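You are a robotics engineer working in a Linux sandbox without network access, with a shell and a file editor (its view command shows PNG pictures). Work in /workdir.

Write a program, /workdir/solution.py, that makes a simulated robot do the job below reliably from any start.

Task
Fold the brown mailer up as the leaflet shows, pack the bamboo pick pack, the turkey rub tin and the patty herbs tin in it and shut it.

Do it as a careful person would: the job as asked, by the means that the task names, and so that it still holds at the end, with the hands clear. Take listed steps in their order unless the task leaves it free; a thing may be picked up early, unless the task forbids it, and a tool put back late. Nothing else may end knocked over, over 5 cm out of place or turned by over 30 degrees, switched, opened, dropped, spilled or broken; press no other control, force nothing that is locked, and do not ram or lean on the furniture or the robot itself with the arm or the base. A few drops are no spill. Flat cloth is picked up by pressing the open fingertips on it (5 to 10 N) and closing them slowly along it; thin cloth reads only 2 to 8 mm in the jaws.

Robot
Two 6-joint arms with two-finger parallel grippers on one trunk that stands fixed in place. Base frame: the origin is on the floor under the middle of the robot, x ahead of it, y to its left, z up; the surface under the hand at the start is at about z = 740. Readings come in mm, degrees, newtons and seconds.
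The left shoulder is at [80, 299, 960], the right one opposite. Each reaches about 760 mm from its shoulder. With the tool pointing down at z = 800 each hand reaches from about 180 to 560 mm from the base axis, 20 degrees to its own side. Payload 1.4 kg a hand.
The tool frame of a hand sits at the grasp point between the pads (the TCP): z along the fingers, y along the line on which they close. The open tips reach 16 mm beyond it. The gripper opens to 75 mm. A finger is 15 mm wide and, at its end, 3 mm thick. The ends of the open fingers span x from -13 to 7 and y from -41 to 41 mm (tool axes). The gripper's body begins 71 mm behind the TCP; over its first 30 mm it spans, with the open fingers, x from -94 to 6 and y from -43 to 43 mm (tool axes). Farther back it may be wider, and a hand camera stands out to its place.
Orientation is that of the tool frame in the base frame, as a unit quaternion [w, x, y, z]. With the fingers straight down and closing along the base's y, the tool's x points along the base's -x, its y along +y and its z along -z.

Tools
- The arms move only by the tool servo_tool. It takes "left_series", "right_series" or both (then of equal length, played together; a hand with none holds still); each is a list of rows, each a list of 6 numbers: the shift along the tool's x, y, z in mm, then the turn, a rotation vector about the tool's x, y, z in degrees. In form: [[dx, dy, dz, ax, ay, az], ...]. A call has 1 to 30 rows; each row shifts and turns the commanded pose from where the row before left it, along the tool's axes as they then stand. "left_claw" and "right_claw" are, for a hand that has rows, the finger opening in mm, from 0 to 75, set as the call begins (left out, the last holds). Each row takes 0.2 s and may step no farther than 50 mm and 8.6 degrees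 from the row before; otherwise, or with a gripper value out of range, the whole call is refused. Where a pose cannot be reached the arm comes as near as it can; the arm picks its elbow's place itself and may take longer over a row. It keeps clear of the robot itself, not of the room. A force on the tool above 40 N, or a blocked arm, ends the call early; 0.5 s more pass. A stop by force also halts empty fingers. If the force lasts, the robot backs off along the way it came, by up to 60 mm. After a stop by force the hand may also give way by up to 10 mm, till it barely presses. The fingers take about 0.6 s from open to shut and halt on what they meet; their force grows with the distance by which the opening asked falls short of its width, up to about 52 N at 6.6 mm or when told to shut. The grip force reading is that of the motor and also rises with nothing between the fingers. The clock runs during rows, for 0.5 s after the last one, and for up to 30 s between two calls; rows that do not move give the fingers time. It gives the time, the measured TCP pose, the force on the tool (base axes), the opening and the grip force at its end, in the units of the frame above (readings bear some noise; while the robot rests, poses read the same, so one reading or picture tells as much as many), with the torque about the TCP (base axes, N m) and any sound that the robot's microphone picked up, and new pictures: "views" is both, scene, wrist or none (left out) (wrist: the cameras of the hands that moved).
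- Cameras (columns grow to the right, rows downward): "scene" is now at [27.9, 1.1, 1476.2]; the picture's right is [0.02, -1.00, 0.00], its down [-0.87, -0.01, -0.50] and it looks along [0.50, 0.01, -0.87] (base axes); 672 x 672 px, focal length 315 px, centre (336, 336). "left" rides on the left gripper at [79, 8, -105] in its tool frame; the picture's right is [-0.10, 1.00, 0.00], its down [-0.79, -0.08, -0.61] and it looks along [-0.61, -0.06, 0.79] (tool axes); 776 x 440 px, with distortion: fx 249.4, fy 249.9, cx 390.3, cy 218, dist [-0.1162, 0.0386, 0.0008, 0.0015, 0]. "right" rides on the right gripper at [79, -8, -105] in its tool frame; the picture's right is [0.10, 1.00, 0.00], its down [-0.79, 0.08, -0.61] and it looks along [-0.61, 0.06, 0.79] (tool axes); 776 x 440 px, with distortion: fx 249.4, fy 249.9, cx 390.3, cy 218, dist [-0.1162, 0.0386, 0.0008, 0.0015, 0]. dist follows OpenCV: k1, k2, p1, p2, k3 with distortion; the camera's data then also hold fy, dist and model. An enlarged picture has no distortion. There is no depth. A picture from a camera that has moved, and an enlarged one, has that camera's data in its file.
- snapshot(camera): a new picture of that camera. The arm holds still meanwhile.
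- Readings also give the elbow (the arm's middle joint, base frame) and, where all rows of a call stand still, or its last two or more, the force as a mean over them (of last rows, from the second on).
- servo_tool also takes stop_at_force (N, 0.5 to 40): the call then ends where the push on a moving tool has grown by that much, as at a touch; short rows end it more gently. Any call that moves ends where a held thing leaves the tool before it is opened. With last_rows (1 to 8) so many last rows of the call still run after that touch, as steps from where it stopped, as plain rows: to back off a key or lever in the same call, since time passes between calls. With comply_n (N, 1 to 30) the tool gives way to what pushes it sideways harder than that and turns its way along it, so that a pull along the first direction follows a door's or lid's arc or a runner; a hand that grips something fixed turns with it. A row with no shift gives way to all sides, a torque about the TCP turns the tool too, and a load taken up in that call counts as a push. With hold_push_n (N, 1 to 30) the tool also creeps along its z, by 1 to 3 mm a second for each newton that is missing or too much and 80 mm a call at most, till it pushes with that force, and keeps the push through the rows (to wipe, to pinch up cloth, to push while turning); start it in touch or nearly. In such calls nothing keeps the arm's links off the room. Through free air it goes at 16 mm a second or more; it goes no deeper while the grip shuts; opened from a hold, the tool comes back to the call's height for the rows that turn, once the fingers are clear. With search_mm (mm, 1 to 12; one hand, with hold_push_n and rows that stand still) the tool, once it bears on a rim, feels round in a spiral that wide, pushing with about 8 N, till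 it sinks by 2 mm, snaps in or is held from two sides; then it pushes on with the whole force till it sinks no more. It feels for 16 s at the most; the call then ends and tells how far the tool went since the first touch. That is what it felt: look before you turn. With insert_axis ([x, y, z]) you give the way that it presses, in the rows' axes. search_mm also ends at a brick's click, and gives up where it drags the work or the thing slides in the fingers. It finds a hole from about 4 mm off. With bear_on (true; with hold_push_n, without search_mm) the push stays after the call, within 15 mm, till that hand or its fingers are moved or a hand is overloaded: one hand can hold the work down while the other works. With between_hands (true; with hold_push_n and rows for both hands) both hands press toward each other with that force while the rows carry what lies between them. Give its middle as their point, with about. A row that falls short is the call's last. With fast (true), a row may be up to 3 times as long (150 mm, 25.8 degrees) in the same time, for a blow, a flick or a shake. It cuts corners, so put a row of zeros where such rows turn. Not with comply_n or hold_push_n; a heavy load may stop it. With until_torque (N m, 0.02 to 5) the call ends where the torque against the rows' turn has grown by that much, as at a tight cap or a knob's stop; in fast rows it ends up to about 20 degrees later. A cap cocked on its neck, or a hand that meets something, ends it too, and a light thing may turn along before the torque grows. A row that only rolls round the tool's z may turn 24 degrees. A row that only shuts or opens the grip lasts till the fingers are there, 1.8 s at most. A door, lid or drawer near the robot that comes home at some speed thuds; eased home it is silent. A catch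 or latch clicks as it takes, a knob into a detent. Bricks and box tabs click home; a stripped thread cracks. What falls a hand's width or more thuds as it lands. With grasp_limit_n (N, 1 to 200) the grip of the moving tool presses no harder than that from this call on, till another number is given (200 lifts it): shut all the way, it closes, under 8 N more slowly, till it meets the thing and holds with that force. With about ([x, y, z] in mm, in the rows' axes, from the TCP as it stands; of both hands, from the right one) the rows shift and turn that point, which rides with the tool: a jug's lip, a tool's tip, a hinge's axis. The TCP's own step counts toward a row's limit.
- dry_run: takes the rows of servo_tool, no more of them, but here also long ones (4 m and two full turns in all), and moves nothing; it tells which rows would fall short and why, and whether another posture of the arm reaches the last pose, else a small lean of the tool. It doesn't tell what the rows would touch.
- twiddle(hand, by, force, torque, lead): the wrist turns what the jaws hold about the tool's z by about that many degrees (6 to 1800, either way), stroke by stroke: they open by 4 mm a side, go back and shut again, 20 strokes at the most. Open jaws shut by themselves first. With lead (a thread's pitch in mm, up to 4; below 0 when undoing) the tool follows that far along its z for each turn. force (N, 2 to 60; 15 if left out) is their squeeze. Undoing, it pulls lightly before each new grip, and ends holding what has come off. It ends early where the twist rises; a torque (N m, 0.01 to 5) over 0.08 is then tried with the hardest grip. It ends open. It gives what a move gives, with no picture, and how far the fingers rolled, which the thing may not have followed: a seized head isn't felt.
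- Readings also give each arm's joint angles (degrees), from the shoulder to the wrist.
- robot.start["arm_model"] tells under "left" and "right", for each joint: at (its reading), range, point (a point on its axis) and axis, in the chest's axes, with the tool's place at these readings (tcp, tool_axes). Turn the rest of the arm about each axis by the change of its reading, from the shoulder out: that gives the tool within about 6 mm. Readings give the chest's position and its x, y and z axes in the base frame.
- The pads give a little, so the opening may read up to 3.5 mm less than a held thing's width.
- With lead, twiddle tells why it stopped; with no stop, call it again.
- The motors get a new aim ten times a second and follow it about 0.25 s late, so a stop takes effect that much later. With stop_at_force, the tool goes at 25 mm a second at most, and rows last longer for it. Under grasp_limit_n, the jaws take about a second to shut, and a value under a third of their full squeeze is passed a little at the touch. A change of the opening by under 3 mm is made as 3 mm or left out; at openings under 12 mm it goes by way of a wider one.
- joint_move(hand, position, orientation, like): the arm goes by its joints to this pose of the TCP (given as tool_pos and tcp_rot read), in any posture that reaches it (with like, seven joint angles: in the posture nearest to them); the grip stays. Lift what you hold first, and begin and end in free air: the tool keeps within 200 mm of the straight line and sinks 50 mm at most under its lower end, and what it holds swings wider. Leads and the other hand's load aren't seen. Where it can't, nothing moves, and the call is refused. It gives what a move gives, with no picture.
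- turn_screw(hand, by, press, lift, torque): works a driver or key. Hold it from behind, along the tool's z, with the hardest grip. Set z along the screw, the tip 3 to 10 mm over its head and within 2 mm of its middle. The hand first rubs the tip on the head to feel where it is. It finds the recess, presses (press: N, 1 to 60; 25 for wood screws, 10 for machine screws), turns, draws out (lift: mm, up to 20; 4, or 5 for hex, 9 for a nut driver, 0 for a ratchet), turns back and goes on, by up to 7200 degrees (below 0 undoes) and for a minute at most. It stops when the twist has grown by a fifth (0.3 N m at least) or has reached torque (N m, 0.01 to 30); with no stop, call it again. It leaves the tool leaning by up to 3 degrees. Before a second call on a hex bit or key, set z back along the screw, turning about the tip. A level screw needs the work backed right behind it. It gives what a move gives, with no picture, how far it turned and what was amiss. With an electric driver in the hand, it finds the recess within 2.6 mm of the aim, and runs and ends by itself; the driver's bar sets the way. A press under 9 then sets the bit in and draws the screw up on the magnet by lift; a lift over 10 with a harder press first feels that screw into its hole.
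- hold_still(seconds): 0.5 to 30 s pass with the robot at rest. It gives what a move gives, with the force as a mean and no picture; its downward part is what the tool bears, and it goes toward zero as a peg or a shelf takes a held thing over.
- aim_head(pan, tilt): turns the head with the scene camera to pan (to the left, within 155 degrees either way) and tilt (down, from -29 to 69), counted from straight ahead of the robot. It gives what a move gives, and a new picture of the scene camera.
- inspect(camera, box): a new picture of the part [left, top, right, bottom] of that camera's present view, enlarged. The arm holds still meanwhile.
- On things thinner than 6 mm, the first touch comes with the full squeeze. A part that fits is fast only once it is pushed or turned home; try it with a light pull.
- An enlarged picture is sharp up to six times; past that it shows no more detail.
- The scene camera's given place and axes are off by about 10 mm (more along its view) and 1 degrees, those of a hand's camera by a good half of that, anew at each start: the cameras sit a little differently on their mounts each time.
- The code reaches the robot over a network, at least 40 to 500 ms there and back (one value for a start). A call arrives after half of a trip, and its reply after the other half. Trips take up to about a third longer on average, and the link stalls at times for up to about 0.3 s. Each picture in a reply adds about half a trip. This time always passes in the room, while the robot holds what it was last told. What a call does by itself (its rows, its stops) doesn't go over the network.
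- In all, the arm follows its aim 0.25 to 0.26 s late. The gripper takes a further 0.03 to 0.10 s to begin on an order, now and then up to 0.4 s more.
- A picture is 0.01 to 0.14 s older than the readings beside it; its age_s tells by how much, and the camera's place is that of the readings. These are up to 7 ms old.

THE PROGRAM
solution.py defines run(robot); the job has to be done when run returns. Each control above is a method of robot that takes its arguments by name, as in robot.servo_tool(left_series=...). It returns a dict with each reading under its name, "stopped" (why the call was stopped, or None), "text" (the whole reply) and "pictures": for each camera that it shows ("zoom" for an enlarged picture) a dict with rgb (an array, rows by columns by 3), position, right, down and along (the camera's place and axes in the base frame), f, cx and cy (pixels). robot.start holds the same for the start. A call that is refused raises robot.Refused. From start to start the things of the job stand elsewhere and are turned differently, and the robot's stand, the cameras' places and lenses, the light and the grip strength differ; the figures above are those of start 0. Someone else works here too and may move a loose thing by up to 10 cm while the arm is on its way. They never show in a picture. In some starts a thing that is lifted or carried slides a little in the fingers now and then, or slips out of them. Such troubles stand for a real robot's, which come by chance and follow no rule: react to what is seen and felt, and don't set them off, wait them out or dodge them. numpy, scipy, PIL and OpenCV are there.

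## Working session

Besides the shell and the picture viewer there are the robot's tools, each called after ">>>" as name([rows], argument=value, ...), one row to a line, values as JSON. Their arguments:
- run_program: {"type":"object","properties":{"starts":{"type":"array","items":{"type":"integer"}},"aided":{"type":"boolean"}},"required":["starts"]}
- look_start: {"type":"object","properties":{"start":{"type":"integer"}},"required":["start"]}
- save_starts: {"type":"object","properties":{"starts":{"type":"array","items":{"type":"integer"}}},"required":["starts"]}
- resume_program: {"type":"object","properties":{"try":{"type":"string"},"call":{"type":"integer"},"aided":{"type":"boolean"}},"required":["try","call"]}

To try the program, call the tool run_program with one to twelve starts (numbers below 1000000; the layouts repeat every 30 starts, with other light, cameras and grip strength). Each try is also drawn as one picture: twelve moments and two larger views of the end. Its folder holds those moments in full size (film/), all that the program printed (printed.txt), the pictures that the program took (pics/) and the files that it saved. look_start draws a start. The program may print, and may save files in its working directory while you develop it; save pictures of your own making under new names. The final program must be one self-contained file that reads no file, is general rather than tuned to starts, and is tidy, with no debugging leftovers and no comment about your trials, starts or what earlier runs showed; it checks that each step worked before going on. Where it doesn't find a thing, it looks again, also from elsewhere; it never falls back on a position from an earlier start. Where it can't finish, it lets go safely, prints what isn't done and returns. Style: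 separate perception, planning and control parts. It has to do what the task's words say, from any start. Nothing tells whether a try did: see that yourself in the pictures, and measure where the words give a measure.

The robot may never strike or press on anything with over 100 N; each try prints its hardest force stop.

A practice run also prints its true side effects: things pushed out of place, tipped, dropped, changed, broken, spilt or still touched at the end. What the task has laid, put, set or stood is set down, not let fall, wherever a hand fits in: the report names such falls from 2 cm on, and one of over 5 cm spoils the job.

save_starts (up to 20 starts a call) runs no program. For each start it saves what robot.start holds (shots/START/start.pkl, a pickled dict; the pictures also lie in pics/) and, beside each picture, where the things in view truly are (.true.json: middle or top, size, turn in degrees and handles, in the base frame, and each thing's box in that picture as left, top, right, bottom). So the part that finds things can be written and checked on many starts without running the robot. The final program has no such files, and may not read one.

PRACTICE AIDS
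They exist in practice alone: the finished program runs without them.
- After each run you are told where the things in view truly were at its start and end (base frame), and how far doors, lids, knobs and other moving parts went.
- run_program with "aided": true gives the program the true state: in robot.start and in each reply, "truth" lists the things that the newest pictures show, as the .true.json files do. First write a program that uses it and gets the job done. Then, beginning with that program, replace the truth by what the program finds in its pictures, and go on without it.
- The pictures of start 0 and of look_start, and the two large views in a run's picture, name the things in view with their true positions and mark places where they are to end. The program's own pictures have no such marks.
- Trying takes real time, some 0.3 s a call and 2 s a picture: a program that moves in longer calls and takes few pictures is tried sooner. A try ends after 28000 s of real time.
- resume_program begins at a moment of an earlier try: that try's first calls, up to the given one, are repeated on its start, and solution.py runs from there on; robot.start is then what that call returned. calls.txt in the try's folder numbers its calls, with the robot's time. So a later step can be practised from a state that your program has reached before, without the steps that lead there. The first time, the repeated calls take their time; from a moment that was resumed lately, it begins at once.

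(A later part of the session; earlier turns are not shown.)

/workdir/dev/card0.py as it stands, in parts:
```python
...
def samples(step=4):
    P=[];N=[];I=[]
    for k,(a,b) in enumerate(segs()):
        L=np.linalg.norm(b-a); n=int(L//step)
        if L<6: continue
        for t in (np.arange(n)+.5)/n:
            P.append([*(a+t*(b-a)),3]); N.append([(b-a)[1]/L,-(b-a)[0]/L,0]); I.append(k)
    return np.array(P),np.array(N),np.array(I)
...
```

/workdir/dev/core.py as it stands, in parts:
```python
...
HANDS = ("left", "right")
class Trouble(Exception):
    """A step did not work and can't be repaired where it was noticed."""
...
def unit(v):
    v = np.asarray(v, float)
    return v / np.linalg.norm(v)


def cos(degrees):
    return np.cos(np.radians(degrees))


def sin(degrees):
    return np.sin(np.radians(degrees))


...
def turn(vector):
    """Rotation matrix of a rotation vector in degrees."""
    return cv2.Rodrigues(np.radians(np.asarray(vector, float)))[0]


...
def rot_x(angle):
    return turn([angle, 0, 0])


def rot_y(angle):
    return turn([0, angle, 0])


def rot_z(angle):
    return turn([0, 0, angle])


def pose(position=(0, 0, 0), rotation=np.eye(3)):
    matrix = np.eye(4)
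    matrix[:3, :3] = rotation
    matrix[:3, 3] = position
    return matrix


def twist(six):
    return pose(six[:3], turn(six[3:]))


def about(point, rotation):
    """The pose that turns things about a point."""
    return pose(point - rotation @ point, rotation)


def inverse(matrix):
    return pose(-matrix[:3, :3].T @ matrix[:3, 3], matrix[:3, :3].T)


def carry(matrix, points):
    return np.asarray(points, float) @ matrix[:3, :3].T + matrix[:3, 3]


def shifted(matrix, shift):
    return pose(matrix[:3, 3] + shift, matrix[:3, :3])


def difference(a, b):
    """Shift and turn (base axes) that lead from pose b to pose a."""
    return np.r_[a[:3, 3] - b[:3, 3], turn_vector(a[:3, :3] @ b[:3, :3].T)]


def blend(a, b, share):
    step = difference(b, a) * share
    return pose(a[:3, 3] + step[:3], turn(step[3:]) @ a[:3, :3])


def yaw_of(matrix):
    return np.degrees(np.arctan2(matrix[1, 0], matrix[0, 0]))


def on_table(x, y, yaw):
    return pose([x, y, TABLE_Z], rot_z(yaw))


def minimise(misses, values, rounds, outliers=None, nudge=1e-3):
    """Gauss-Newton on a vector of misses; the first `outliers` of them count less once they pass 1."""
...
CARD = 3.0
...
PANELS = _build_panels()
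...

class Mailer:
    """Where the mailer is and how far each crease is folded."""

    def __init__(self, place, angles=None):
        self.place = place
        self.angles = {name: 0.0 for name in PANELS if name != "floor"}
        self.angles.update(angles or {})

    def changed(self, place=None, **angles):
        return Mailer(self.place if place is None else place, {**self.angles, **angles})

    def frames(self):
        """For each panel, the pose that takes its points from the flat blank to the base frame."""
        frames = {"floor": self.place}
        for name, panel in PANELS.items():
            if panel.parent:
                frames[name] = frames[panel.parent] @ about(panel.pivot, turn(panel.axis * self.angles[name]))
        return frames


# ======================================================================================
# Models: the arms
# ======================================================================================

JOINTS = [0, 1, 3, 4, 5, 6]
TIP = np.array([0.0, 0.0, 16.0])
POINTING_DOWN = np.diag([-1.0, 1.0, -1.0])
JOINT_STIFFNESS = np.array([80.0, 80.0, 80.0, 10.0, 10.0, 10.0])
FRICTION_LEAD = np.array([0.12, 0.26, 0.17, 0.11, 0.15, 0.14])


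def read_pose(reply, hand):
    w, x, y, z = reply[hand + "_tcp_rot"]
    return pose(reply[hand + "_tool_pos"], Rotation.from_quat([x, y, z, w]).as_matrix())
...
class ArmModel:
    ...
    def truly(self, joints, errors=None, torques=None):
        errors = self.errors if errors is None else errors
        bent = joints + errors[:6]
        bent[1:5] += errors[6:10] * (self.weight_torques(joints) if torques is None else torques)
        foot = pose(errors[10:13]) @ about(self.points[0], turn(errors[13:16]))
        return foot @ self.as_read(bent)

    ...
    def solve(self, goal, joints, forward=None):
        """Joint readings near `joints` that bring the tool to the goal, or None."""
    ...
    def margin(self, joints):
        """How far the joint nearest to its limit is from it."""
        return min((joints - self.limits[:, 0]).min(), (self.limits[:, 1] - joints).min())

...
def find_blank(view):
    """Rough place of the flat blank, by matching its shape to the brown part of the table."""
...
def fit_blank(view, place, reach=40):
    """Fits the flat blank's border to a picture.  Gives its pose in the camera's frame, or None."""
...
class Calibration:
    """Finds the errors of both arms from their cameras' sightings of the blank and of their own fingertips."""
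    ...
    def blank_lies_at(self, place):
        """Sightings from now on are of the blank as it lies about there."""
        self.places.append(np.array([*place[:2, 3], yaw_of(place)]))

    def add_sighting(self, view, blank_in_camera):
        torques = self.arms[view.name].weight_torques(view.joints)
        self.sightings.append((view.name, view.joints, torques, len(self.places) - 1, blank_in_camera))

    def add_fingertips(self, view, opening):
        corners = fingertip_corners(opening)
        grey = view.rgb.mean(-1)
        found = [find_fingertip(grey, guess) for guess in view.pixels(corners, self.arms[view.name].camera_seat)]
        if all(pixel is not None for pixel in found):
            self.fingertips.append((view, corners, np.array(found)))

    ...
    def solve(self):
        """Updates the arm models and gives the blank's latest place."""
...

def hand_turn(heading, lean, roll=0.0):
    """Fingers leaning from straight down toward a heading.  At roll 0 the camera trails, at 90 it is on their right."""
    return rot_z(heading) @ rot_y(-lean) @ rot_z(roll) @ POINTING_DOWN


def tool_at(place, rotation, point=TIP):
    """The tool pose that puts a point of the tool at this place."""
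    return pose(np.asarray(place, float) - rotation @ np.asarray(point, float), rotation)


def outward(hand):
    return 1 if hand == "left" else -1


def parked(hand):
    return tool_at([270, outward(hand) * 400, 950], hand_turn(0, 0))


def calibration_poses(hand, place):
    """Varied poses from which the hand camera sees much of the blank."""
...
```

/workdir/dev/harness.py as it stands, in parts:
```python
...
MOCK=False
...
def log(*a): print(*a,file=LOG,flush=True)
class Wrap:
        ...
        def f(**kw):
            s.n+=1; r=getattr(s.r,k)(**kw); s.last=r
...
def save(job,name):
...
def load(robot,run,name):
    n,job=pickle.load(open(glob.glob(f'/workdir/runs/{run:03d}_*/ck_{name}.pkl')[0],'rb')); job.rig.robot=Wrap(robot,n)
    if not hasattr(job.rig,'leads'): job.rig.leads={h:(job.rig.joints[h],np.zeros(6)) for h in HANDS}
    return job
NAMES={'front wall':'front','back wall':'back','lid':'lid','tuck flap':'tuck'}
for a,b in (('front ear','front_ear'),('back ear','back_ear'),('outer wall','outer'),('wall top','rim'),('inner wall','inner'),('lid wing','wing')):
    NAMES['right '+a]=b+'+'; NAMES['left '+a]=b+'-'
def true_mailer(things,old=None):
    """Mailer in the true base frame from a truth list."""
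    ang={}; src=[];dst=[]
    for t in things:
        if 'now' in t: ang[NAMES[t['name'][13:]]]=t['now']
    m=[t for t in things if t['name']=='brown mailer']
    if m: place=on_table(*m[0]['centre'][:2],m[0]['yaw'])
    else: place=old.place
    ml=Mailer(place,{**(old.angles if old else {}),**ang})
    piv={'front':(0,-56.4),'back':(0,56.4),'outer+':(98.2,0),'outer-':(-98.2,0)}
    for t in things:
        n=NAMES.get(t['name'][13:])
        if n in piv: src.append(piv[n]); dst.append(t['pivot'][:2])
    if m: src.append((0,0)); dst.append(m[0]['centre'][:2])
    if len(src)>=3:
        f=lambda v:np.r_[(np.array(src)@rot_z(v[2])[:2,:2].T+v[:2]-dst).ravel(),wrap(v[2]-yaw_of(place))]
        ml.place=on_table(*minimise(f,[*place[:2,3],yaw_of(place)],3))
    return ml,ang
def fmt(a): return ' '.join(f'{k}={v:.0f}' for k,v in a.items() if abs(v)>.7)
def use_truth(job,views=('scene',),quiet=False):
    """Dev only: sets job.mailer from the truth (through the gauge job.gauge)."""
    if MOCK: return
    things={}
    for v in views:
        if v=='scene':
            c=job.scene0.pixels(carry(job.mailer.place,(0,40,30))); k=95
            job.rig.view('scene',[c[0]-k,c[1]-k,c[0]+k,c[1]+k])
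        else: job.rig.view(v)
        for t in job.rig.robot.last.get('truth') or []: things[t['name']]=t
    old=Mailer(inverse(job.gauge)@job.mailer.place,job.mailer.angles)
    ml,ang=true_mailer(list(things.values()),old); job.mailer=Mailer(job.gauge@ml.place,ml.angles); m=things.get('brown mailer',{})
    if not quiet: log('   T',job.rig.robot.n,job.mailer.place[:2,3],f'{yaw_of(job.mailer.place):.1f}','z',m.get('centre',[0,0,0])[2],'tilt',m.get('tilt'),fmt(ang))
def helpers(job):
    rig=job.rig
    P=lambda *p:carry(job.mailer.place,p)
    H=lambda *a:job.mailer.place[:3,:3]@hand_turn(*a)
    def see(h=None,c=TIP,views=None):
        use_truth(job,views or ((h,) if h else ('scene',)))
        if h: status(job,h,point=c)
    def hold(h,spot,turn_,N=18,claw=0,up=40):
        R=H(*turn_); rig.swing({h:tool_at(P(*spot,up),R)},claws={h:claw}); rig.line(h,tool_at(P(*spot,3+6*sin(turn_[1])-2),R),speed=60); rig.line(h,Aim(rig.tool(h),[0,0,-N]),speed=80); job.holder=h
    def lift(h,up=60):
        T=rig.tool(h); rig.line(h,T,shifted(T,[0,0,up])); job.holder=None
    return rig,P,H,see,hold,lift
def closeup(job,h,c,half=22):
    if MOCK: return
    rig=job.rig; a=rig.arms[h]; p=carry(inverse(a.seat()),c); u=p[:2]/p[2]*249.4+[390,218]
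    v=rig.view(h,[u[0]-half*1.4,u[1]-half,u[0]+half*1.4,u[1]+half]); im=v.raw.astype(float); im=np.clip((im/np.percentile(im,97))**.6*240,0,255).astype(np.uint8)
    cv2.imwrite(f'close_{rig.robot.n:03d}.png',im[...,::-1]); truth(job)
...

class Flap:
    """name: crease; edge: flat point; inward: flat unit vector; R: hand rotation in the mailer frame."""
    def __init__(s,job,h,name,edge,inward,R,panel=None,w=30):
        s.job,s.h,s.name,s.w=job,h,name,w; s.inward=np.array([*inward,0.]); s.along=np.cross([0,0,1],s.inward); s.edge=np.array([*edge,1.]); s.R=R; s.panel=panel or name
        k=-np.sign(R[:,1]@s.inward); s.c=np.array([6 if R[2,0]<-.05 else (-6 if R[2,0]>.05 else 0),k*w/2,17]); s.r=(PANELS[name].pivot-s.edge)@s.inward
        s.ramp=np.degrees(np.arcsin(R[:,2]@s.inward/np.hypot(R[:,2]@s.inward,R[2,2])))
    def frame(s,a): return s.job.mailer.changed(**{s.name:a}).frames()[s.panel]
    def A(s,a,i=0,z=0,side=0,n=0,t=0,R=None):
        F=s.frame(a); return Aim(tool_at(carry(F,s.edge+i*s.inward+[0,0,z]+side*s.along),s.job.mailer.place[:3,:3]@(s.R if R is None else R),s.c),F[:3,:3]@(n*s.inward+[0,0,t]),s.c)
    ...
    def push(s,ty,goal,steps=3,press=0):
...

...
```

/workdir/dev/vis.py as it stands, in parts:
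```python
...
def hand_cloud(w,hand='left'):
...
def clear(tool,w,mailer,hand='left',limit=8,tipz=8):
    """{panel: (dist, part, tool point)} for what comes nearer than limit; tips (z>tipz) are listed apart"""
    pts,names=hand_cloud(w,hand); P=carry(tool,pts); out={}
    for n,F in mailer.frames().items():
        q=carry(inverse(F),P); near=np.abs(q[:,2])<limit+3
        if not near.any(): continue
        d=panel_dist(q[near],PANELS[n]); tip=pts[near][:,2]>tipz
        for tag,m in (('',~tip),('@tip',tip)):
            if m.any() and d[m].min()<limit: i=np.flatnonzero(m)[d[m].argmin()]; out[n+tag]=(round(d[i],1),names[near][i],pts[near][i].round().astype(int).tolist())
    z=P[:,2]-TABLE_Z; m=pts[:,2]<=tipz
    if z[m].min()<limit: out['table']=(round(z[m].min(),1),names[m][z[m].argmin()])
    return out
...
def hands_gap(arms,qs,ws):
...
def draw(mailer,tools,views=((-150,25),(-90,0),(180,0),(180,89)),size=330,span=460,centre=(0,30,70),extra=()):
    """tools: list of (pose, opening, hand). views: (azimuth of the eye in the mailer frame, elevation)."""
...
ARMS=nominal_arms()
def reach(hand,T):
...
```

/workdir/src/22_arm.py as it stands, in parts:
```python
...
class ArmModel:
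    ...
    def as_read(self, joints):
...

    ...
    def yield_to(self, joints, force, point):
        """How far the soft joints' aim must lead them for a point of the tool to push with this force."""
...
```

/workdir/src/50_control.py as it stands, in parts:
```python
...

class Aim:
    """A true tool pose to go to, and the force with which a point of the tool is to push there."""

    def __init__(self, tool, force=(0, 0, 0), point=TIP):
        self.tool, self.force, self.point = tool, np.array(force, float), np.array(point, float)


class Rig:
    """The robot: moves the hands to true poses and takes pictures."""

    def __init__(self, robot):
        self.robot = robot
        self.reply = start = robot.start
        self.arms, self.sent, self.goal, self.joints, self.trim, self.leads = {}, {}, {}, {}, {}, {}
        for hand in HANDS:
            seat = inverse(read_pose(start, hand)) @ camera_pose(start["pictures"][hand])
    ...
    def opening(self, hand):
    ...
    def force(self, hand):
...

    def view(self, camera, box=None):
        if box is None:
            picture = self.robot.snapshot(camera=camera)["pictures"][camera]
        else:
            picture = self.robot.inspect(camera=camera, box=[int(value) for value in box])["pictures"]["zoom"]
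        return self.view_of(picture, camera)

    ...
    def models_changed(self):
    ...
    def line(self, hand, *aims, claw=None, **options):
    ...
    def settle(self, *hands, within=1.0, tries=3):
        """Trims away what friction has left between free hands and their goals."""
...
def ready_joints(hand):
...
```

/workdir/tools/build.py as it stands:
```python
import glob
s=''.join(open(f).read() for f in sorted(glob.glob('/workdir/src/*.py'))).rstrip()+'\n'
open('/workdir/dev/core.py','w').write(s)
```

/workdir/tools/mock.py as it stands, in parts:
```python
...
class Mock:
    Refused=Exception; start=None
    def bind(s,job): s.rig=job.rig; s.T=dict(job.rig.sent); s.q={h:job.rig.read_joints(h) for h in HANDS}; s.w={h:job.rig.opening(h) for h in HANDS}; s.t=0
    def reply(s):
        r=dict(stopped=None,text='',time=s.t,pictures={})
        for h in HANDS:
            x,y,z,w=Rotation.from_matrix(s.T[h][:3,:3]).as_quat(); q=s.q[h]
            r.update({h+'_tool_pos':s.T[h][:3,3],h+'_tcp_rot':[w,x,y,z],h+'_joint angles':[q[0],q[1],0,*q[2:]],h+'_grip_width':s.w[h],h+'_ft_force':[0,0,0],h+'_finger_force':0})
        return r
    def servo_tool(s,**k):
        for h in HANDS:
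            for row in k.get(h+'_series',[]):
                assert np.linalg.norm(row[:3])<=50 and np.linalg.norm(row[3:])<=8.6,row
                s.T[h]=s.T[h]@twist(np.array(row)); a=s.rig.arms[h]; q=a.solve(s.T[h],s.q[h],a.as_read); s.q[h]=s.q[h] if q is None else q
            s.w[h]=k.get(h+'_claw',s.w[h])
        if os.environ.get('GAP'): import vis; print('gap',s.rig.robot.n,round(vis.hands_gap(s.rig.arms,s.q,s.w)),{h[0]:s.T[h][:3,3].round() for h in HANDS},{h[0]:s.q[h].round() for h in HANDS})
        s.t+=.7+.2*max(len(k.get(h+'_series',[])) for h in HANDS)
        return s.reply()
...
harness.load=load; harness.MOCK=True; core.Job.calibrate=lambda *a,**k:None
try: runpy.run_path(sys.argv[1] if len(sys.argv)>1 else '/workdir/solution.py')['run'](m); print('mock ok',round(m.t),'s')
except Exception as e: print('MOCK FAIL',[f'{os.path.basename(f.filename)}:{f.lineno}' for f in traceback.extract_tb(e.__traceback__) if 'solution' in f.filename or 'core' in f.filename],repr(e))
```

```bash
cd /workdir; python3 - <<'EOF'
import re
s=open('src/20_mailer.py').read()
s=s[:s.index('class Mailer:')]+'''class Mailer:
    """Where the mailer is and how far each crease is folded."""

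    def __init__(self, place, angles=None):
        self.place = place
        self.angles = {name: 0.0 for name in PANELS if name != "floor"}
        self.angles.update(angles or {})

    def folded(self, angles):
        return Mailer(self.place, {**self.angles, **angles})

    def moved(self, place):
        return Mailer(place, self.angles)

    def frame(self, name):
        """The pose that takes a panel's points from the flat blank to the base frame."""
        panel = PANELS[name]
        if panel.parent is None:
            return self.place
        return self.frame(panel.parent) @ about(panel.pivot, turn(panel.axis * self.angles[name]))

    def point(self, name, *flat):
        return carry(self.frame(name), flat)

    def direction(self, name, *flat):
        return self.frame(name)[:3, :3] @ np.array(flat, float)

    def rocked(self, tilt):
        """The mailer rocked back over its back crease, so that its front is in the air."""
        return self.moved(self.place @ about(PANELS["back"].pivot, rot_x(-tilt)))


'''
open('src/20_mailer.py','w').write(s)

s=open('src/50_control.py').read()
i=s.index('class Aim:'); j=s.index('class Rig:')
aim=s[i:j]; s=s[:i]+s[j:]
open('src/50_control.py','w').write(s)
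p=open('src/40_plan.py').read()
p=p.replace('def hand_turn(',aim+'def hand_turn(')
p=p.rstrip()+'''


def side_of(hand):
    """The side of the mailer's x on which a hand works."""
    return -outward(hand)


def attitude(mailer, hand, inward, back, spin):
    """Fingers leaning toward the mailer's middle and toward its back.  Spin 0: camera outward, 90: to the front."""
    side = side_of(hand)
    return (rot_z(yaw_of(mailer.place)) @ rot_y(side * inward) @ rot_x(back) @ rot_z(90 + side * (90 - spin))
            @ POINTING_DOWN)


def backed_off(tool, distance):
    return shifted(tool, -distance * tool[:3, 2])


def leading_corner(rotation, opening, direction):
    """The point of the fingertips that comes first in a direction (tool frame)."""
    corners = np.array([[x, side * (opening / 2 + 3), TIP[2]] for x in (-7, 6) for side in (-1, 1)])
    lead = corners @ rotation.T @ unit(direction)
    weights = np.exp(lead - lead.max())
    return weights @ corners / weights.sum()


def touch(place, rotation, direction, force=(0, 0, 0), opening=0):
    """The fingertips touching a place as they come along a direction."""
    corner = leading_corner(rotation, opening, direction)
    return Aim(tool_at(place, rotation, corner), force, corner)


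def grip(mailer, panel, spot, heading, face, force=(0, 0, 0)):
    """The fingertips on both faces of a panel, pointing along a heading of the flat blank; tool y is its z * face."""
    z, y = mailer.direction(panel, cos(heading), sin(heading), 0), mailer.direction(panel, 0, 0, face)
    return Aim(tool_at(mailer.point(panel, *spot, CARD / 2), np.c_[np.cross(y, z), y, z]), force)


def between(table, key):
    """A row of a table, interpolated at a value of its first column."""
    table = np.array(table, float)
    return [np.interp(key, table[:, 0], column) for column in table.T[1:]]


# ======================================================================================
# Planning: the folds
# ======================================================================================

DOWN = np.array([0.0, 0.0, -1.0])


class Pry:
    """Lifting a flap that lies flat, by the friction of one open finger on its cut edge."""

    OPENING = 30.0

    def __init__(self, mailer, hand, crease, panel, edge, back):
        self.mailer, self.crease, self.panel = mailer, crease, panel
        self.side = side_of(hand)
        self.edge = np.array([self.side * edge[0], edge[1], 1.0])
        self.radius = edge[0] - abs(PANELS[crease].pivot[0])
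        self.rotation = attitude(mailer, hand, 14, back, 90)
        self.corner = np.array([6.0 if back > 3 else 0.0, -self.side * self.OPENING / 2, TIP[2] + 1])

    def aim(self, angle, offset, press=0.0, lift=0.0):
        """The finger at an offset (inward, backward, up) from the edge, pressing on it and lifting it."""
        state = self.mailer.folded({self.crease: angle})
        place = state.point(self.panel, *(self.edge + np.array(offset) * [-self.side, 1, 1]))
        return Aim(tool_at(place, self.rotation, self.corner),
                   state.direction(self.panel, -self.side * press, 0, lift), self.corner)

    def offset_of(self, tool, angle=0.0):
        frame = self.mailer.folded({self.crease: angle}).frame(self.panel)
        return (carry(inverse(frame) @ tool, self.corner) - self.edge) * [-self.side, 1, 1]


def wing_grip(mailer, back, wing, heading, push=0.0, weight=0.0, depth=30):
    """The left hand on the left wing, with the back wall at an angle."""
    state = mailer.folded({"back": back, "lid": np.clip(back / 4, 0, 5), "wing-": wing})
    return grip(state, "wing-", (depth - 141.8, 182), heading, -1, state.direction("lid", 0, 0, push) + weight * DOWN)


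'''
open('src/40_plan.py','w').write(p)
EOF
cat > src/60_job.py <<'EOF'
# ======================================================================================
# The job
# ======================================================================================

def other(hand):
    return "right" if hand == "left" else "left"


class Job:
    def __init__(self, robot):
        self.rig = Rig(robot)
        self.calibration = Calibration(self.rig.arms)
        self.mailer = None
        self.holder = None

    def park(self, *hands):
        self.rig.swing({hand: parked(hand) for hand in hands})

    def find_mailer(self):
        place = find_blank(self.rig.view("scene"))
        if place is None:
            raise Trouble("the flat mailer was not found")
        self.mailer = Mailer(place)

    def calibrate(self):
        rig = self.rig
        self.calibration.blank_lies_at(self.mailer.place)
        for hand in HANDS:
            for goal in calibration_poses(hand, self.mailer.place):
                try:
                    rig.swing({hand: goal}, claws={hand: 75})
                except Trouble:
                    continue
                view = rig.view(hand)
                self.calibration.add_fingertips(view, rig.opening(hand))
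                sighting = fit_blank(view, self.mailer.place)
                if sighting is not None:
                    self.calibration.add_sighting(view, sighting)
            self.park(hand)
        self.mailer = Mailer(self.calibration.solve())
        rig.models_changed()

    # -- holding the mailer down while the other hand works --

    def hold(self, hand, panel, spot, leaning, force=18.0):
        rig, rotation = self.rig, attitude(self.mailer, hand, *leaning)
        place = self.mailer.point(panel, side_of(hand) * spot[0], spot[1], CARD)
        above = touch(place, rotation, DOWN)
        rig.swing({hand: shifted(backed_off(above.tool, 70), [0, 0, 15])}, claws={hand: 0})
        rig.line(hand, shifted(above.tool, [0, 0, 15]), shifted(above.tool, [0, 0, -3]), speed=90)
        rig.line(hand, Aim(rig.tool(hand), force * DOWN, above.point), speed=90)
        self.holder = hand

    def stop_holding(self):
        hand, self.holder = self.holder, None
        tool = self.rig.tool(hand)
        self.rig.line(hand, tool, shifted(tool, [0, 0, 15]), shifted(backed_off(tool, 70), [0, 0, 15]), speed=150)

    def work(self, hand, *aims, claw=None, **options):
        """Moves a hand through aims, while the holder takes a share of its push."""
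        paths = {hand: [aim if isinstance(aim, Aim) else Aim(aim) for aim in aims]}
        if self.holder:
            held = self.rig.goal[self.holder]
            paths[self.holder] = [Aim(held.tool, [*(-0.55 * aim.force[:2]), held.force[2]], held.point)
                                  for aim in paths[hand]]
        if not self.rig.follow(paths, claws=None if claw is None else {hand: claw}, **options):
            raise Trouble(f"the {hand} hand was stopped")

    def pry(self, hand, pry, press, lift, angle):
        rig = self.rig
        rig.swing({hand: backed_off(pry.aim(0, (-9, 0, 15)).tool, 30)}, claws={hand: pry.OPENING})
        self.work(hand, pry.aim(0, (-9, 0, 6)), speed=90)
        rig.settle(hand, within=2)
        self.work(hand, pry.aim(0, (-8, 0, -3)), pry.aim(0, (3, 0, -3)), speed=40)
        rig.trim[hand][:] = 0
        offset = pry.offset_of(rig.tool(hand))
        self.work(hand, pry.aim(0, offset + [0.3 * press, 0, -0.6], press, -3), speed=60)
        offset = pry.offset_of(rig.tool(hand))
        self.work(hand, *[pry.aim(step, offset, press, lift * min(step / 12, 1))
                          for step in np.linspace(0, angle, 7)[1:]], speed=70)
        self.note("pried", hand, pry.offset_of(rig.tool(hand), angle) - offset)
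        self.work(hand, pry.aim(0.7 * angle, offset, 0.6 * press), pry.aim(0.6 * angle, (-15, offset[1], 0)), speed=90)


EOF
python3 - <<'EOF'
s=open('/workdir/dev/harness.py').read()
i=s.index('def true_mailer'); j=s.index('def fmt(')
s=s[:i]+'''PIV={'wing':(87,172.8),'front_ear':(95,-88.8),'back_ear':(95,88.8),'rim':(161.2,0),'outer':(98.2,0),'inner':(168,0),'lid':(0,119.5),'tuck':(0,229),'back':(0,56.4),'front':(0,-56.4)}
def true_mailer(things,old=None):
    """Mailer in the true base frame from a truth list."""
    ang={NAMES[t['name'][13:]]:t['now'] for t in things if 'now' in t}
    m=[t for t in things if t['name']=='brown mailer']
    place=on_table(*m[0]['centre'][:2],m[0]['yaw']) if m else old.place
    ml=Mailer(np.eye(4),{**(old.angles if old else {}),**ang}); src=[];dst=[]
    for t in things:
        n=NAMES.get(t['name'][13:])
        if not n: continue
        k=PANELS[n].parent; ok=True
        while k!='floor': ok&=k in ang; k=PANELS[k].parent
        if ok: p=PIV[n.rstrip('+-')]; src.append(ml.point(n,p[0]*(-1 if n[-1]=='-' else 1),p[1],1.4)); dst.append(t['pivot'])
    if m: src.append((0,0,1.4)); dst.append(m[0]['centre'])
    if len(src)>=3:
        v=minimise(lambda v:np.r_[(carry(place@twist(v),src)-dst).ravel(),v[3:]*.1],np.zeros(6),5); place=place@twist(v)
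    if np.degrees(np.arccos(min(place[2,2],1)))<1.2 and place[2,3]<742: place=on_table(*place[:2,3],yaw_of(place))
    ml.place=place
    return ml,ang
'''+s[j:]
i=s.index('def helpers(job)'); j=s.index('def closeup'); s=s[:i]+s[j:]
s=s[:s.index('class Flap')]+'''
def look(job,*views):
    use_truth(job,views or ('scene',))
def note(job,tag,h,*more):
    if not MOCK:
        rig=job.rig; g=rig.goal[h]; I=job.mailer.place[:3,:3].T
        log(' ',rig.robot.n,tag,h[0],'off',I@(rig.point(h,g.point)-carry(g.tool,g.point)),'push',I@rig.push(h,g.point),'w',rig.opening(h),*more,f"t={rig.reply['time']:.0f}")
Job.look=look; Job.note=note
'''
s=s.replace("    return job\nNAMES","    if not hasattr(job,'holder'): job.holder=None\n    return job\nNAMES")
s=s.replace("f'{yaw_of(job.mailer.place):.1f}','z',m.get('centre',[0,0,0])[2],'tilt',m.get('tilt'),fmt(ang))","f'{yaw_of(job.mailer.place):.1f}',f\"tilt {m.get('tilt')}\" if m.get('tilt') else '',fmt(ang))")
s=s.replace("(0,40,30))); k=95","(0,40,60))); k=125")
open('/workdir/dev/harness.py','w').write(s)
v=open('/workdir/dev/vis.py').read().replace('mailer.frames().items()','[(n,mailer.frame(n)) for n in PANELS]')
open('/workdir/dev/vis.py','w').write(v)
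m=open('/workdir/tools/mock.py').read()
m=m.replace("try: runpy","exec(open('/workdir/tools/mock_check.py').read())\ntry: runpy")
m=m.replace("def bind(s,job): s.rig=job.rig;","def bind(s,job): s.job=job; s.rig=job.rig;")
open('/workdir/tools/mock.py','w').write(m)
EOF
cat > tools/mock_check.py <<'EOF'
# clearance checks along mocked moves; CL=limit (mm), DRAW=call,call,.. -> /tmp/a.png
import vis
LIM=float(os.environ.get('CL',6)); DRAW=[int(v) for v in os.environ.get('DRAW','').split(',') if v]; IMS=[]
LAST=[None]; frame0=Mailer.frame; aim0=Aim.__init__
def frame(s,n): LAST[0]=s; return frame0(s,n)
def aim_init(s,*a,**k): aim0(s,*a,**k); s.state=LAST[0]
Mailer.frame=frame; Aim.__init__=aim_init
follow0=Rig.follow; swing0=Rig.swing
def where():
    return '>'.join(f'{f.name}:{f.lineno}' for f in traceback.extract_stack() if ('solution' in f.filename or f.filename.endswith('core.py') or 'exp' in f.filename) and f.name not in('work','line'))[-46:]
def check(rig,samples,claws):
    keep=LAST[0]; worst={}; ws={h:(claws or {}).get(h,m.w[h]) for h in HANDS}; q=dict(rig.joints); gap=1e9; marg=99
    for tools,state in samples:
        for h,T in tools.items():
            r=rig.arms[h].solve(T,q[h]); q[h]=q[h] if r is None else r; marg=min(marg,rig.arms[h].margin(q[h]))
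            for k,v in vis.clear(T,ws[h],state,h,LIM).items():
                if '@' not in k and v[0]<worst.get((h[0],k),(99,))[0]: worst[h[0],k]=v[:2]
            P=carry(T,vis.hand_cloud(ws[h],h)[0]); d=np.hypot(np.maximum(P[:,0]-135,0),np.maximum(np.abs(P[:,2]-880)-15,0)).min()
            if d<25 and d<worst.get((h[0],'plate'),(99,))[0]: worst[h[0],'plate']=(round(d),'')
        gap=min(gap,vis.hands_gap(rig.arms,q,ws))
    txt=' '.join(f'{h}:{k}={v[0]:.0f}{v[1]}' for (h,k),v in worst.items())+(f' GAP={gap:.0f}' if gap<25 else '')+(f' JOINT={marg:.0f}{[q[h].round().tolist() for h in tools]}' if marg<8 else '')
    if txt or os.environ.get('ALL'): print(rig.robot.n+1,where(),txt)
    if rig.robot.n+1 in DRAW:
        tools,state=samples[-1]; IMS.append(vis.draw(state,[(rig.arms[h].truly(q[h]),ws[h],h) for h in HANDS])); cv2.imwrite('/tmp/a.png',np.vstack(IMS))
    LAST[0]=keep
def mix(a,b,t): return Mailer(blend(a.place,b.place,t),{k:a.angles[k]+t*(b.angles[k]-a.angles[k]) for k in a.angles})
def follow(rig,paths,speed=120,claws=None,**k):
    hs=[h for h in paths if h!=m.job.holder] or list(paths); h=hs[0]; prev={g:rig.goal[g].tool for g in paths}; ps=None; samples=[]
    for i in range(max(map(len,paths.values()))):
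        a={g:p[min(i,len(p)-1)] for g,p in paths.items()}; st=getattr(a[h],'state',None) or m.job.mailer; T={g:getattr(x,'tool',x) for g,x in a.items()}
        if ps is not None or not isinstance(a[h],Aim): samples.append(({g:blend(prev[g],T[g],.5) for g in T},mix(ps or st,st,.5)))
        samples.append((T,st)); prev,ps=T,st
    check(rig,samples,claws); return follow0(rig,paths,speed,claws,**k)
def swing(rig,goals,claws=None):
    ends={h:rig.arms[h].solve(g,ready_joints(h)) for h,g in goals.items()}
    if all(e is not None for e in ends.values()):
        check(rig,[({h:rig.arms[h].truly(rig.joints[h]+t*(e-rig.joints[h])) for h,e in ends.items()},m.job.mailer) for t in np.linspace(.15,1,7)],claws)
    return swing0(rig,goals,claws)
Rig.follow=follow; Rig.swing=swing
EOF
cat > solution.py <<'EOF'
import sys; sys.path.insert(0,'/workdir/dev')
from harness import *
@quiet
def run(robot):
    job=load(robot,16,'centred'); rig=job.rig; h='left'
    job.hold('right','lid',(40,165),(27,28,45)); job.look()
    job.pry(h,Pry(job.mailer,h,'wing-','wing-',(141.8,184),27),5.0,2.2,45)
    job.mailer=job.mailer.folded({'wing-':18}); job.look(h)
    if job.mailer.angles['wing-']<10: return
    m=job.mailer; G=wing_grip(m,0,42,20); out=m.direction('floor',-1,0,0)
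    job.work(h,shifted(G.tool,45*out+[0,0,8]),claw=50); job.work(h,shifted(G.tool,28*out)); rig.settle(h,within=2); job.work(h,G,speed=50); job.note('scoop',h); job.look(h)
    job.work(h,G,claw=0,grasp_limit_n=20,wait=4); job.mailer=m.folded({'wing-':42}); job.note('grip',h); job.look(h)
    if not MOCK and not 1<rig.opening(h)<4: return
    job.stop_holding(); job.hold('right','floor',(30,-25),(15,38,20)); job.look(); save(job,'wing')
    m=job.mailer
    path=[(15,42,12),(30,40,2),(45,35,-10),(60,28,-20),(75,20,-30),(90,10,-38),(102,3,-42)]
    job.work(h,*[wing_grip(m,*p,push=2.2) for p in path],speed=90); job.note('102',h)
    job.work(h,wing_grip(m,114,0,-42,push=0.7,weight=3.5)); job.mailer=m.folded({'back':114,'wing-':0}); job.note('114',h); job.look()
    job.stop_holding(); job.park('right'); job.look()
    for b,w in ((125,-5),(140,-14),(152,-22),(162,-28)):
        job.work(h,wing_grip(m,b,w,-42,weight=max(0.28/.125/abs(cos(b)),3.0)),speed=80); job.note(b,h); job.look()
    job.work(h,*[wing_grip(m,b,w,-42,weight=f) for b,w,f in ((150,-21,2.5),(135,-11,2),(120,-3,2),(100,3,1),(85,10,0.5))]); job.note('back',h); job.look(); save(job,'over')
EOF
python3 tools/build.py; python3 tools/mock.py
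```

```text
88 run:6>hold:907 r:lid=3f-
89 run:6>hold:908 r:lid=0f- r:table=3f-
91 run:7>pry:929 r:lid=0f- r:table=3f-
93 run:7>pry:931 l:table=5f+ r:lid=0f- r:table=3f- l:wing-=2f+
94 run:7>pry:934 l:wing-=1f+ l:table=3f+ r:lid=0f- r:table=3f-
95 run:7>pry:936 l:lid=0f- l:wing-=-2f+ l:table=-5f+ r:lid=0f- r:table=3f-
96 run:7>pry:939 l:wing-=-2f+ l:table=4f+ r:lid=0f- r:table=3f-
97 run:11 r:lid=0f- r:table=3f-
98 run:11 l:table=-0f+ r:lid=0f- r:table=3f-
99 run:11 l:table=-0f+ r:lid=0f- r:table=3f-
100 run:12 l:wing-=-2f- r:lid=0f- r:table=3f-
101 run:14>stop_holding:914 r:back=-2f+ r:lid=-2f- r:back_ear+=-2f- r:outer+=-2f- r:rim+=-1cam r:inner+=-2cam r:wing+=-2rail r:table=-104f- r:floor=-2rail
102 run:14>hold:906 r:floor=-2f- r:outer+=-2f- r:table=-6f-
103 run:14>hold:907 r:floor=2f+ r:table=5f+
104 run:14>hold:908 r:floor=0f+ r:table=4f+
105 run:17 l:wing-=-2f- r:floor=0f+ r:table=4f+
106 run:18 l:wing-=-2f- r:floor=0f+ r:lid=5rail r:table=4f+
107 run:19>stop_holding:914 r:floor=5f- r:front=-2f+ r:table=-63f+ r:front_ear+=-1f-
109 run:21 l:wing-=-2f-
110 run:21 l:wing-=-2f-
111 run:21 l:wing-=-2f- JOINT=8[[30.0, 27.0, 167.0, -75.0, 74.0, -96.0]]
112 run:21 l:wing-=-2f- l:plate=3 JOINT=-9[[36.0, 45.0, 168.0, -97.0, 83.0, -103.0]]
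MOCK FAIL ['solution.py:21', 'core.py:923', 'core.py:815'] Trouble("the left hand can't reach [347. 118. 794.]")
```

```bash
cd /workdir; python3 - <<'EOF'
m=open('tools/mock.py').read()
m=m.replace("        s.t+=.7","        for h in HANDS:\n            if k.get(h+'_series'): s.q[h]=s.rig.joints[h]; s.T[h]=s.rig.arms[h].as_read(s.q[h])\n        s.t+=.7")
m=m.replace("                s.T[h]=s.T[h]@twist(np.array(row)); a=s.rig.arms[h]; q=a.solve(s.T[h],s.q[h],a.as_read); s.q[h]=s.q[h] if q is None else q\n","")
open('tools/mock.py','w').write(m)
c=open('tools/mock_check.py').read()
c=c.replace("vis.clear(T,ws[h],state,h,LIM).items():","vis.clear(T,ws[h],state,h,LIM,tipz=-3).items():\n                if h==m.job.holder and k in('floor','table') or k==getattr(m.job,'gripped',0): continue")
open('tools/mock_check.py','w').write(c)
EOF
cat > /tmp/t.py <<'EOF'
import sys; sys.path.insert(0,'/workdir/dev')
from vis import *
for xc in (360,425):
  m=Mailer(on_table(xc,0,-90))
  for sk in (-10,-20,-30):
    print(xc,sk,end=' ')
    for b,w in ((30,10),(60,10),(85,10),(102,3),(125,-5),(145,-16),(162,-28)):
        T=wing_grip(m,b,w,sk).tool; q,mg=reach('left',T); c=clear(T,3,m.folded({'back':b,'wing-':w}),'left',30,-3)
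        print(f'{b}:{mg}/{c.get("table",[30])[0]:.0f}',end='  ')
    print(q.round() if q is not None else None)
EOF
python3 /tmp/t.py
```

```text
360 -10 30:12/26  60:13/30  85:15/30  102:11/30  125:11/30  145:-12/30  162:-22/30  [  12.   25.  164.  -35.   33. -140.]
360 -20 30:-99/30  60:21/30  85:23/30  102:22/30  125:17/30  145:8/30  162:-4/30  [  19.   33.  173.  -70.   45. -122.]
360 -30 30:-99/30  60:29/30  85:33/30  102:33/30  125:14/30  145:2/30  162:-13/30  [  29.   49.  177. -101.   62. -111.]
425 -10 30:-99/26  60:13/30  85:14/30  102:10/30  125:10/30  145:-16/30  162:-27/30  [   9.   29.  147.  -19.   32. -145.]
425 -20 30:-99/30  60:21/30  85:23/30  102:21/30  125:22/30  145:5/30  162:-10/30  [  14.   30.  158.  -48.   41. -128.]
425 -30 30:-99/30  60:18/30  85:32/30  102:32/30  125:29/30  145:16/30  162:1/30  [  20.   36.  164.  -71.   55. -117.]
```

```bash
cd /workdir; cat > /tmp/t.py <<'EOF'
import sys; sys.path.insert(0,'/workdir/dev')
from vis import *
def G(m,b,w,sk,face):
    T=wing_grip(m,b,w,sk).tool
    return T if face<0 else T@pose(rotation=rot_z(180))
for xc,yc,yaw in ((425,0,-90),(360,0,-90),(425,-50,-90),(425,0,-105)):
  m=Mailer(on_table(xc,yc,yaw))
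  for face in (-1,1):
    print(xc,yc,yaw,face)
    for b,w,sk in ((0,42,20),(30,40,2),(60,28,-15),(102,3,-25),(145,-16,-25),(162,-28,-25),(162,-15,-25),(162,-28,-33)):
        T=G(m,b,w,sk,face); q,mg=reach('left',T); c=clear(T,3,m.folded({'back':b,'wing-':w}),'left',30,-3)
        print(f'   {b}:{mg}/{c.get("table",[30])[0]:.0f}',None if q is None else q.round().astype(int)[2:],end='')
    print()
EOF
python3 /tmp/t.py
```

```text
425 0 -90 -1
   0:47/22 [63 15 49 28]   30:42/30 [87  0 44 10]   60:33/30 [101  -1  35 -17]   102:27/30 [124  -2  29 -70]   145:11/30 [ 155  -41   36 -107]   162:-4/30 [ 162  -60   48 -122]   162:-8/28 [ 162  -96   40 -108]   162:4/30 [ 166  -77   59 -114]
425 0 -90 1
   0:-30/19 [  96   -8   51 -148]   30:-51/30 [ 111  -21   45 -169]   60:-42/30 [116 -17  34 160]   102:19/30 [118  -2  25  99]   145:29/30 [135 -24  31  60]   162:32/30 [143 -34  40  46]   162:24/19 [145 -64  31  61]   162:25/30 [150 -50  48  53]
360 0 -90 -1
   0:47/22 [91  0 49 29]   30:43/30 [109 -11  45  11]   60:34/30 [120 -10  36 -16]   102:27/30 [141  -9  29 -67]   145:5/30 [ 170  -57   39 -102]   162:-1/30 [ 176  -87   53 -116]   162:-41/28 [ 172 -129   45 -104]   162:-20/30 [ 178 -108   68 -108]
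360 0 -90 1
   0:-28/19 [ 116  -21   52 -146]   30:-50/30 [ 129  -33   46 -168]   60:-43/30 [134 -28  34 161]   102:19/30 [135 -11  26  99]   145:24/30 [151 -36  31  61]   162:17/30 [158 -48  41  48]   162:6/19 [159 -82  31  62]   162:10/30 [165 -66  49  56]
425 -50 -90 -1
   0:49/22 [61 13 52 34]   30:46/30 [85 -4 48 15]   60:38/30 [100  -7  40 -10]   102:32/30 [125 -14  34 -58]   145:22/30 [153 -52  45 -96]   162:6/30 [ 158  -65   57 -112]   162:-11/28 [ 159  -99   51 -100]   162:11/30 [ 161  -76   69 -107]
425 -50 -90 1
   0:-24/19 [  94  -10   55 -142]   30:-45/30 [ 109  -25   50 -163]   60:-50/30 [116 -25  39 168]   102:5/30 [121 -18  29 113]   145:34/30 [136 -38  36  73]   162:33/30 [142 -43  47  57]   162:14/19 [144 -74  39  71]   162:26/30 [149 -56  55  62]
425 0 -105 -1
   0:-99/22 None   30:35/30 [50 30 37 -5]   60:26/30 [ 68  33  28 -38]   102:14/30 [  92   44   23 -104]   145:-28/30 [ 129   11   26 -146]   162:-38/30 [ 141  -13   33 -156]   162:-28/28 [ 143  -31   21 -146]   162:-24/30 [ 151  -38   38 -142]
425 0 -105 1
   0:-45/19 [  69   18   44 -163]   30:-57/30 [ 85   6  37 175]   60:-18/30 [ 86  21  27 136]   102:21/30 [80 49 23 65]   145:23/30 [104  25  25  27]   162:30/30 [117   6  32  19]   162:18/19 [119  -8  20  27]   162:33/30 [129 -15  35  30]
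```

```bash
cd /workdir; cat > /tmp/t.py <<'EOF'
import sys; sys.path.insert(0,'/workdir/dev')
from vis import *
out=[]
for xc in (400,440,480):
 for yc in (0,-50,-100):
  for yaw in (-95,-90,-83):
   m=Mailer(on_table(xc,yc,yaw))
   for sk in (-25,-32,-40):
     mg=min(reach('left',wing_grip(m,b,w,sk).tool)[1] for b,w in ((125,-8),(145,-22),(162,-32)))
     out.append((mg,xc,yc,yaw,sk))
for o in sorted(out)[::-1][:25]: print(o,end=' ')
EOF
python3 /tmp/t.py
```

```text
(23, 440, -100, -83, -40) (21, 400, -100, -83, -40) (20, 440, -100, -83, -32) (19, 480, -100, -83, -40) (19, 400, -100, -83, -25) (19, 400, -100, -83, -32) (18, 400, -100, -90, -40) (17, 480, -100, -83, -32) (17, 440, -100, -83, -25) (16, 480, -50, -83, -40) (16, 440, -50, -83, -40) (15, 440, -50, -83, -32) (15, 440, -100, -90, -40) (15, 400, -100, -90, -32) (14, 480, -100, -83, -25) (13, 400, -100, -95, -40) (12, 480, -50, -83, -32) (12, 480, -100, -90, -40) (12, 440, -50, -83, -25) (12, 440, -100, -90, -32) (12, 400, -100, -90, -25) (11, 440, -50, -90, -40) (10, 480, 0, -83, -40) (10, 440, -100, -95, -40) (10, 400, -50, -83, -25) 
```

```bash
cd /workdir; python3 - <<'EOF'
s=open('solution.py').read()
s=s.replace("-38),(102,3,-42)]","-33),(102,3,-36)]").replace("(75,20,-30)","(75,20,-28)").replace("114,0,-42","114,0,-36")
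i=s.index("    for b,w in ((125"); 
s=s[:i]+'''    m=m.moved(on_table(440,-60,-85)); job.work(h,wing_grip(m,118,-3,-36,weight=4.2),speed=80); job.mailer=m.folded({'back':118}); job.look()
    for b,w in ((135,-12),(150,-21),(162,-28)):
        job.work(h,wing_grip(m,b,w,-36,weight=max(0.28/.125/abs(cos(b)),3.0)),speed=80); job.note(b,h); job.look()
    job.work(h,*[wing_grip(m,b,w,-36,weight=f) for b,w,f in ((150,-21,2.5),(135,-11,2),(120,-3,2),(100,3,1),(85,10,0.5))]); job.note('back',h); job.look(); save(job,'over')
'''
s=s.replace("h='left'\n","h='left'; job.gripped='wing-'\n",1)
open('solution.py','w').write(s)
EOF
python3 tools/mock.py
```

```text
97 run:11 l:table=5f+
98 run:11 l:table=5f+
105 run:18 r:lid=4rail
107 run:19>park:874 r:tuck=-1f-
mock ok 50 s
```

```bash
cd /workdir; sed -i "s/job.park('right'); job.look()/rig.line('right',shifted(rig.tool('right'),-230*out+[0,0,30]),speed=200); job.look()/" solution.py; python3 tools/mock.py
```

```text
97 run:11 l:table=5f+
98 run:11 l:table=5f+
105 run:18 r:lid=4rail
mock ok 49 s
```

>>> resume_program(try="016_start14", call=86, aided=true)

```text
start 14: the program ran to its end; ended at 160 s after 13 calls; force stops 0; side effects: kit lid is still touched; picture: runs/038_start14/film.png
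truly, at the start (base frame, mm): brown mailer middle [439.0, 76.0, 741.0], turned -91.0 degrees; bamboo pick pack middle [556.0, -266.0, 749.0], turned -41.0 degrees; brown mailer inside top [443.0, 76.0, 743.0], turned -91.0 degrees; turkey rub tin middle [604.0, 272.0, 750.0], turned 77.0 degrees; patty herbs tin middle [692.0, 356.0, 750.0], turned 65.0 degrees; brown mailer right front ear middle [350.0, -42.0, 741.0], turned to -0.0 degrees (shut 90.0, open 0.0); brown mailer left inner wall middle [444.0, 275.0, 741.0], turned to 0.0 degrees (shut 90.0, open 0.0); brown mailer left front ear middle [356.0, 198.0, 741.0], turned to -0.0 degrees (shut 90.0, open 0.0); brown mailer left wall top middle [443.0, 241.0, 741.0], turned to 0.0 degrees (shut 90.0, open 0.0); brown mailer right inner wall middle [434.0, -123.0, 741.0], turned to 0.0 degrees (shut 90.0, open 0.0); brown mailer right wall top middle [435.0, -89.0, 741.0], turned to 0.0 degrees (shut 90.0, open 0.0); brown mailer left outer wall middle [443.0, 206.0, 741.0], turned to -0.0 degrees (shut 90.0, open 0.0); brown mailer right outer wall middle [436.0, -54.0, 741.0], turned to -0.0 degrees (shut 90.0, open 0.0); brown mailer front wall middle [352.0, 78.0, 741.0], turned to -0.0 degrees (shut 90.0, open 0.0); brown mailer left back ear middle [529.0, 194.0, 741.0], turned to 0.0 degrees (shut 90.0, open 0.0); brown mailer right back ear middle [523.0, -46.0, 741.0], turned to 0.0 degrees (shut 90.0, open 0.0)
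truly, at the end (base frame, mm): brown mailer middle [422.0, -31.0, 742.0], turned -95.0 degrees; bamboo pick pack middle [556.0, -266.0, 749.0], turned -41.0 degrees; brown mailer inside top [426.0, -31.0, 743.0], turned -95.0 degrees; turkey rub tin middle [604.0, 272.0, 750.0], turned 77.0 degrees; patty herbs tin middle [692.0, 356.0, 750.0], turned 65.0 degrees; brown mailer lid middle [596.0, -47.0, 741.0], turned to 0.0 degrees (shut 90.0, open 0.0); brown mailer left lid wing middle [606.0, 63.0, 742.0], turned to 0.1 degrees (shut 90.0, open 0.0); brown mailer tuck flap middle [678.0, -55.0, 742.0], turned to 0.0 degrees (shut 90.0, open 0.0); brown mailer back wall middle [510.0, -39.0, 742.0], turned to -0.0 degrees (shut 90.0, open 0.0); brown mailer left back ear middle [519.0, 81.0, 742.0], turned to 0.0 degrees (shut 90.0, open 0.0); brown mailer right lid wing middle [586.0, -157.0, 742.0], turned to 0.0 degrees (shut 90.0, open 0.0); brown mailer left inner wall middle [440.0, 168.0, 742.0], turned to 0.0 degrees (shut 90.0, open 0.0); brown mailer left wall top middle [437.0, 133.0, 742.0], turned to 0.0 degrees (shut 90.0, open 0.0); brown mailer left outer wall middle [434.0, 99.0, 742.0], turned to 0.0 degrees (shut 90.0, open 0.0); brown mailer right back ear middle [497.0, -158.0, 742.0], turned to 0.0 degrees (shut 90.0, open 0.0); brown mailer right outer wall middle [410.0, -160.0, 742.0], turned to 0.0 degrees (shut 90.0, open 0.0)
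truly, parts that move: brown mailer right front ear turns from 90 (shut) to 0 (open) degrees: -0 at the start, -0 to -0 on the way, 0 at the end; brown mailer left inner wall turns from 90 (shut) to 0 (open) degrees: 0 at the start, 0 to 0 on the way, 0 at the end; brown mailer left front ear turns from 90 (shut) to 0 (open) degrees: -0 at the start, -0 to -0 on the way, 0 at the end; brown mailer left wall top turns from 90 (shut) to 0 (open) degrees: 0 at the start, 0 to 0 on the way, 0 at the end; brown mailer right inner wall turns from 90 (shut) to 0 (open) degrees: 0 at the start, 0 to 0 on the way, 0 at the end; brown mailer right wall top turns from 90 (shut) to 0 (open) degrees: 0 at the start, 0 to 0 on the way, 0 at the end; brown mailer left outer wall turns from 90 (shut) to 0 (open) degrees: -0 at the start, -0 to -0 on the way, 0 at the end; brown mailer right outer wall turns from 90 (shut) to 0 (open) degrees: -0 at the start, -0 to -0 on the way, 0 at the end
```

```bash
cd /workdir; cat runs/$(ls runs|tail -1)/log.txt
```

```text
  !! 89 servo_tool stopped in row 4 (right hand): the arm was blocked (hand on something outside); the commanded pose is now the measured one []
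   T 91 [425.3   2.2] -86.5  
  97 pried l off [ 37.7 -14.4  -0.8] push [-0.6 -0.  -0.1] w 30.0 [ 27.3 -14.4  26.1] t=158
   T 99 [407.8 -36.2] -95.9  
```

```bash
cd /workdir; cat > /tmp/t.py <<'EOF'
import sys; sys.path.insert(0,'/workdir/dev')
from vis import *
m=Mailer(on_table(425,2,-87))
for spot,R,F in (((40,165),attitude(m,'right',27,28,45),18),((20,21),m.place[:3,:3]@hand_turn(174,35,-90),19),((20,21),m.place[:3,:3]@hand_turn(174,35,-90),26),((30,-25),attitude(m,'right',15,38,20),18)):
    a=touch(m.point('floor',*spot,3),R,DOWN); q,mg=reach('right',a.tool); A=ARMS['right']; d=A.yield_to(q,F*DOWN,a.point)
    print(q.round(),d.round(1),difference(A.as_read(q+d),A.as_read(q)).round(1))
EOF
python3 /tmp/t.py; grep -h "blocked" runs/*/log.txt | cut -c1-90; sed -n '87,91p' runs/038*/calls.txt | cut -c1-400
```

```text
[ 25.  62.  66.  15.  78. -13.] [ 0.   7.4  4.4 11.6  2.1 -0.1] [ -95.6  -50.5 -101.8  -11.5   20.5   -0.8]
[23. 55. 85. 23. 59. 31.] [ 0.   6.1  3.1  2.9 11.6 -2.7] [-39.  -49.  -73.8 -15.2   5.5   0.2]
[23. 55. 85. 23. 59. 31.] [ 0.   8.3  4.3  4.  15.8 -3.7] [-56.4 -69.4 -96.2 -20.8   7.6   1. ]
[ 48.  36. 123. -17. 107. -26.] [ 0.   5.3  3.3 11.4 -5.8  2.3] [-72.7 -54.1 -64.4 -10.2  17.6   0.7]
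  !! 114 servo_tool stopped in row 3 (right hand): the arm was blocked (hand on something 
  !! 98 servo_tool stopped in row 1 (right hand): the arm was blocked (hand on something o
  !! 98 servo_tool stopped in row 1 (right hand): the arm was blocked (hand on something o
  !! 107 servo_tool stopped in row 1 (right hand): the arm was blocked (hand on something 
  !! 126 servo_tool stopped in row 1 (right hand): the arm was blocked (hand on something 
  !! 134 servo_tool stopped in row 3 (right hand): the arm was blocked (hand on something 
  !! 136 servo_tool stopped in row 20 (right hand): the arm was blocked (hand on something
  !! 89 servo_tool stopped in row 4 (right hand): the arm was blocked (hand on something o
87 143.3 s servo_tool
88 145.0 s servo_tool
89 146.9 s servo_tool
90 148.1 s hold_still
91 148.2 s inspect
```

```bash
cd /workdir; python3 - <<'EOF'
s=open('src/50_control.py').read()
s=s.replace('''    def view(self, camera''','''    def strongest(self, hand, direction, point, lag=95.0):
        """The force in a direction up to which the hand doesn't trail its aim so far as to count as blocked."""
        arm, joints = self.arms[hand], self.joints[hand]
        step = difference(arm.as_read(joints + arm.yield_to(joints, 10 * direction, point)), arm.as_read(joints))
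        return 10 * lag / np.linalg.norm(step[:3])

    def view(self, camera''',1)
open('src/50_control.py','w').write(s)
s=open('src/60_job.py').read()
s=s.replace('''        rig.line(hand, Aim(rig.tool(hand), force * DOWN, above.point), speed=90)
        self.holder = hand
''','''        force = min(force, rig.strongest(hand, DOWN, above.point))
        self.holder = hand
        self.work(hand, Aim(rig.tool(hand), force * DOWN, above.point), speed=90)
        self.note("hold", hand)
''').replace("        if self.holder:\n","        if self.holder == other(hand):\n")
open('src/60_job.py','w').write(s)
EOF
python3 tools/build.py; sed -i "s/(40,165),(27,28,45)/(40,150),(15,25,45)/; s/(30,-25),(15,38,20)/(40,-25),(15,35,20)/" solution.py; python3 tools/mock.py
```

```text
97 run:11 l:table=5f+
98 run:11 l:table=5f+
105 run:18 r:lid=-1rail r:tuck=1rail
106 run:19>stop_holding:922 r:lid=1rail r:tuck=3rail
mock ok 48 s
```

```bash
cd /workdir; sed -i "s/(40,-25),(15,35,20)/(60,-25),(30,32,10)/" solution.py; python3 tools/mock.py
```

```text
97 run:11 l:table=5f+
98 run:11 l:table=5f+
105 run:18 r:lid=2rail r:tuck=3rail
106 run:19>stop_holding:922 r:lid=5rail r:tuck=4rail
mock ok 48 s
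```

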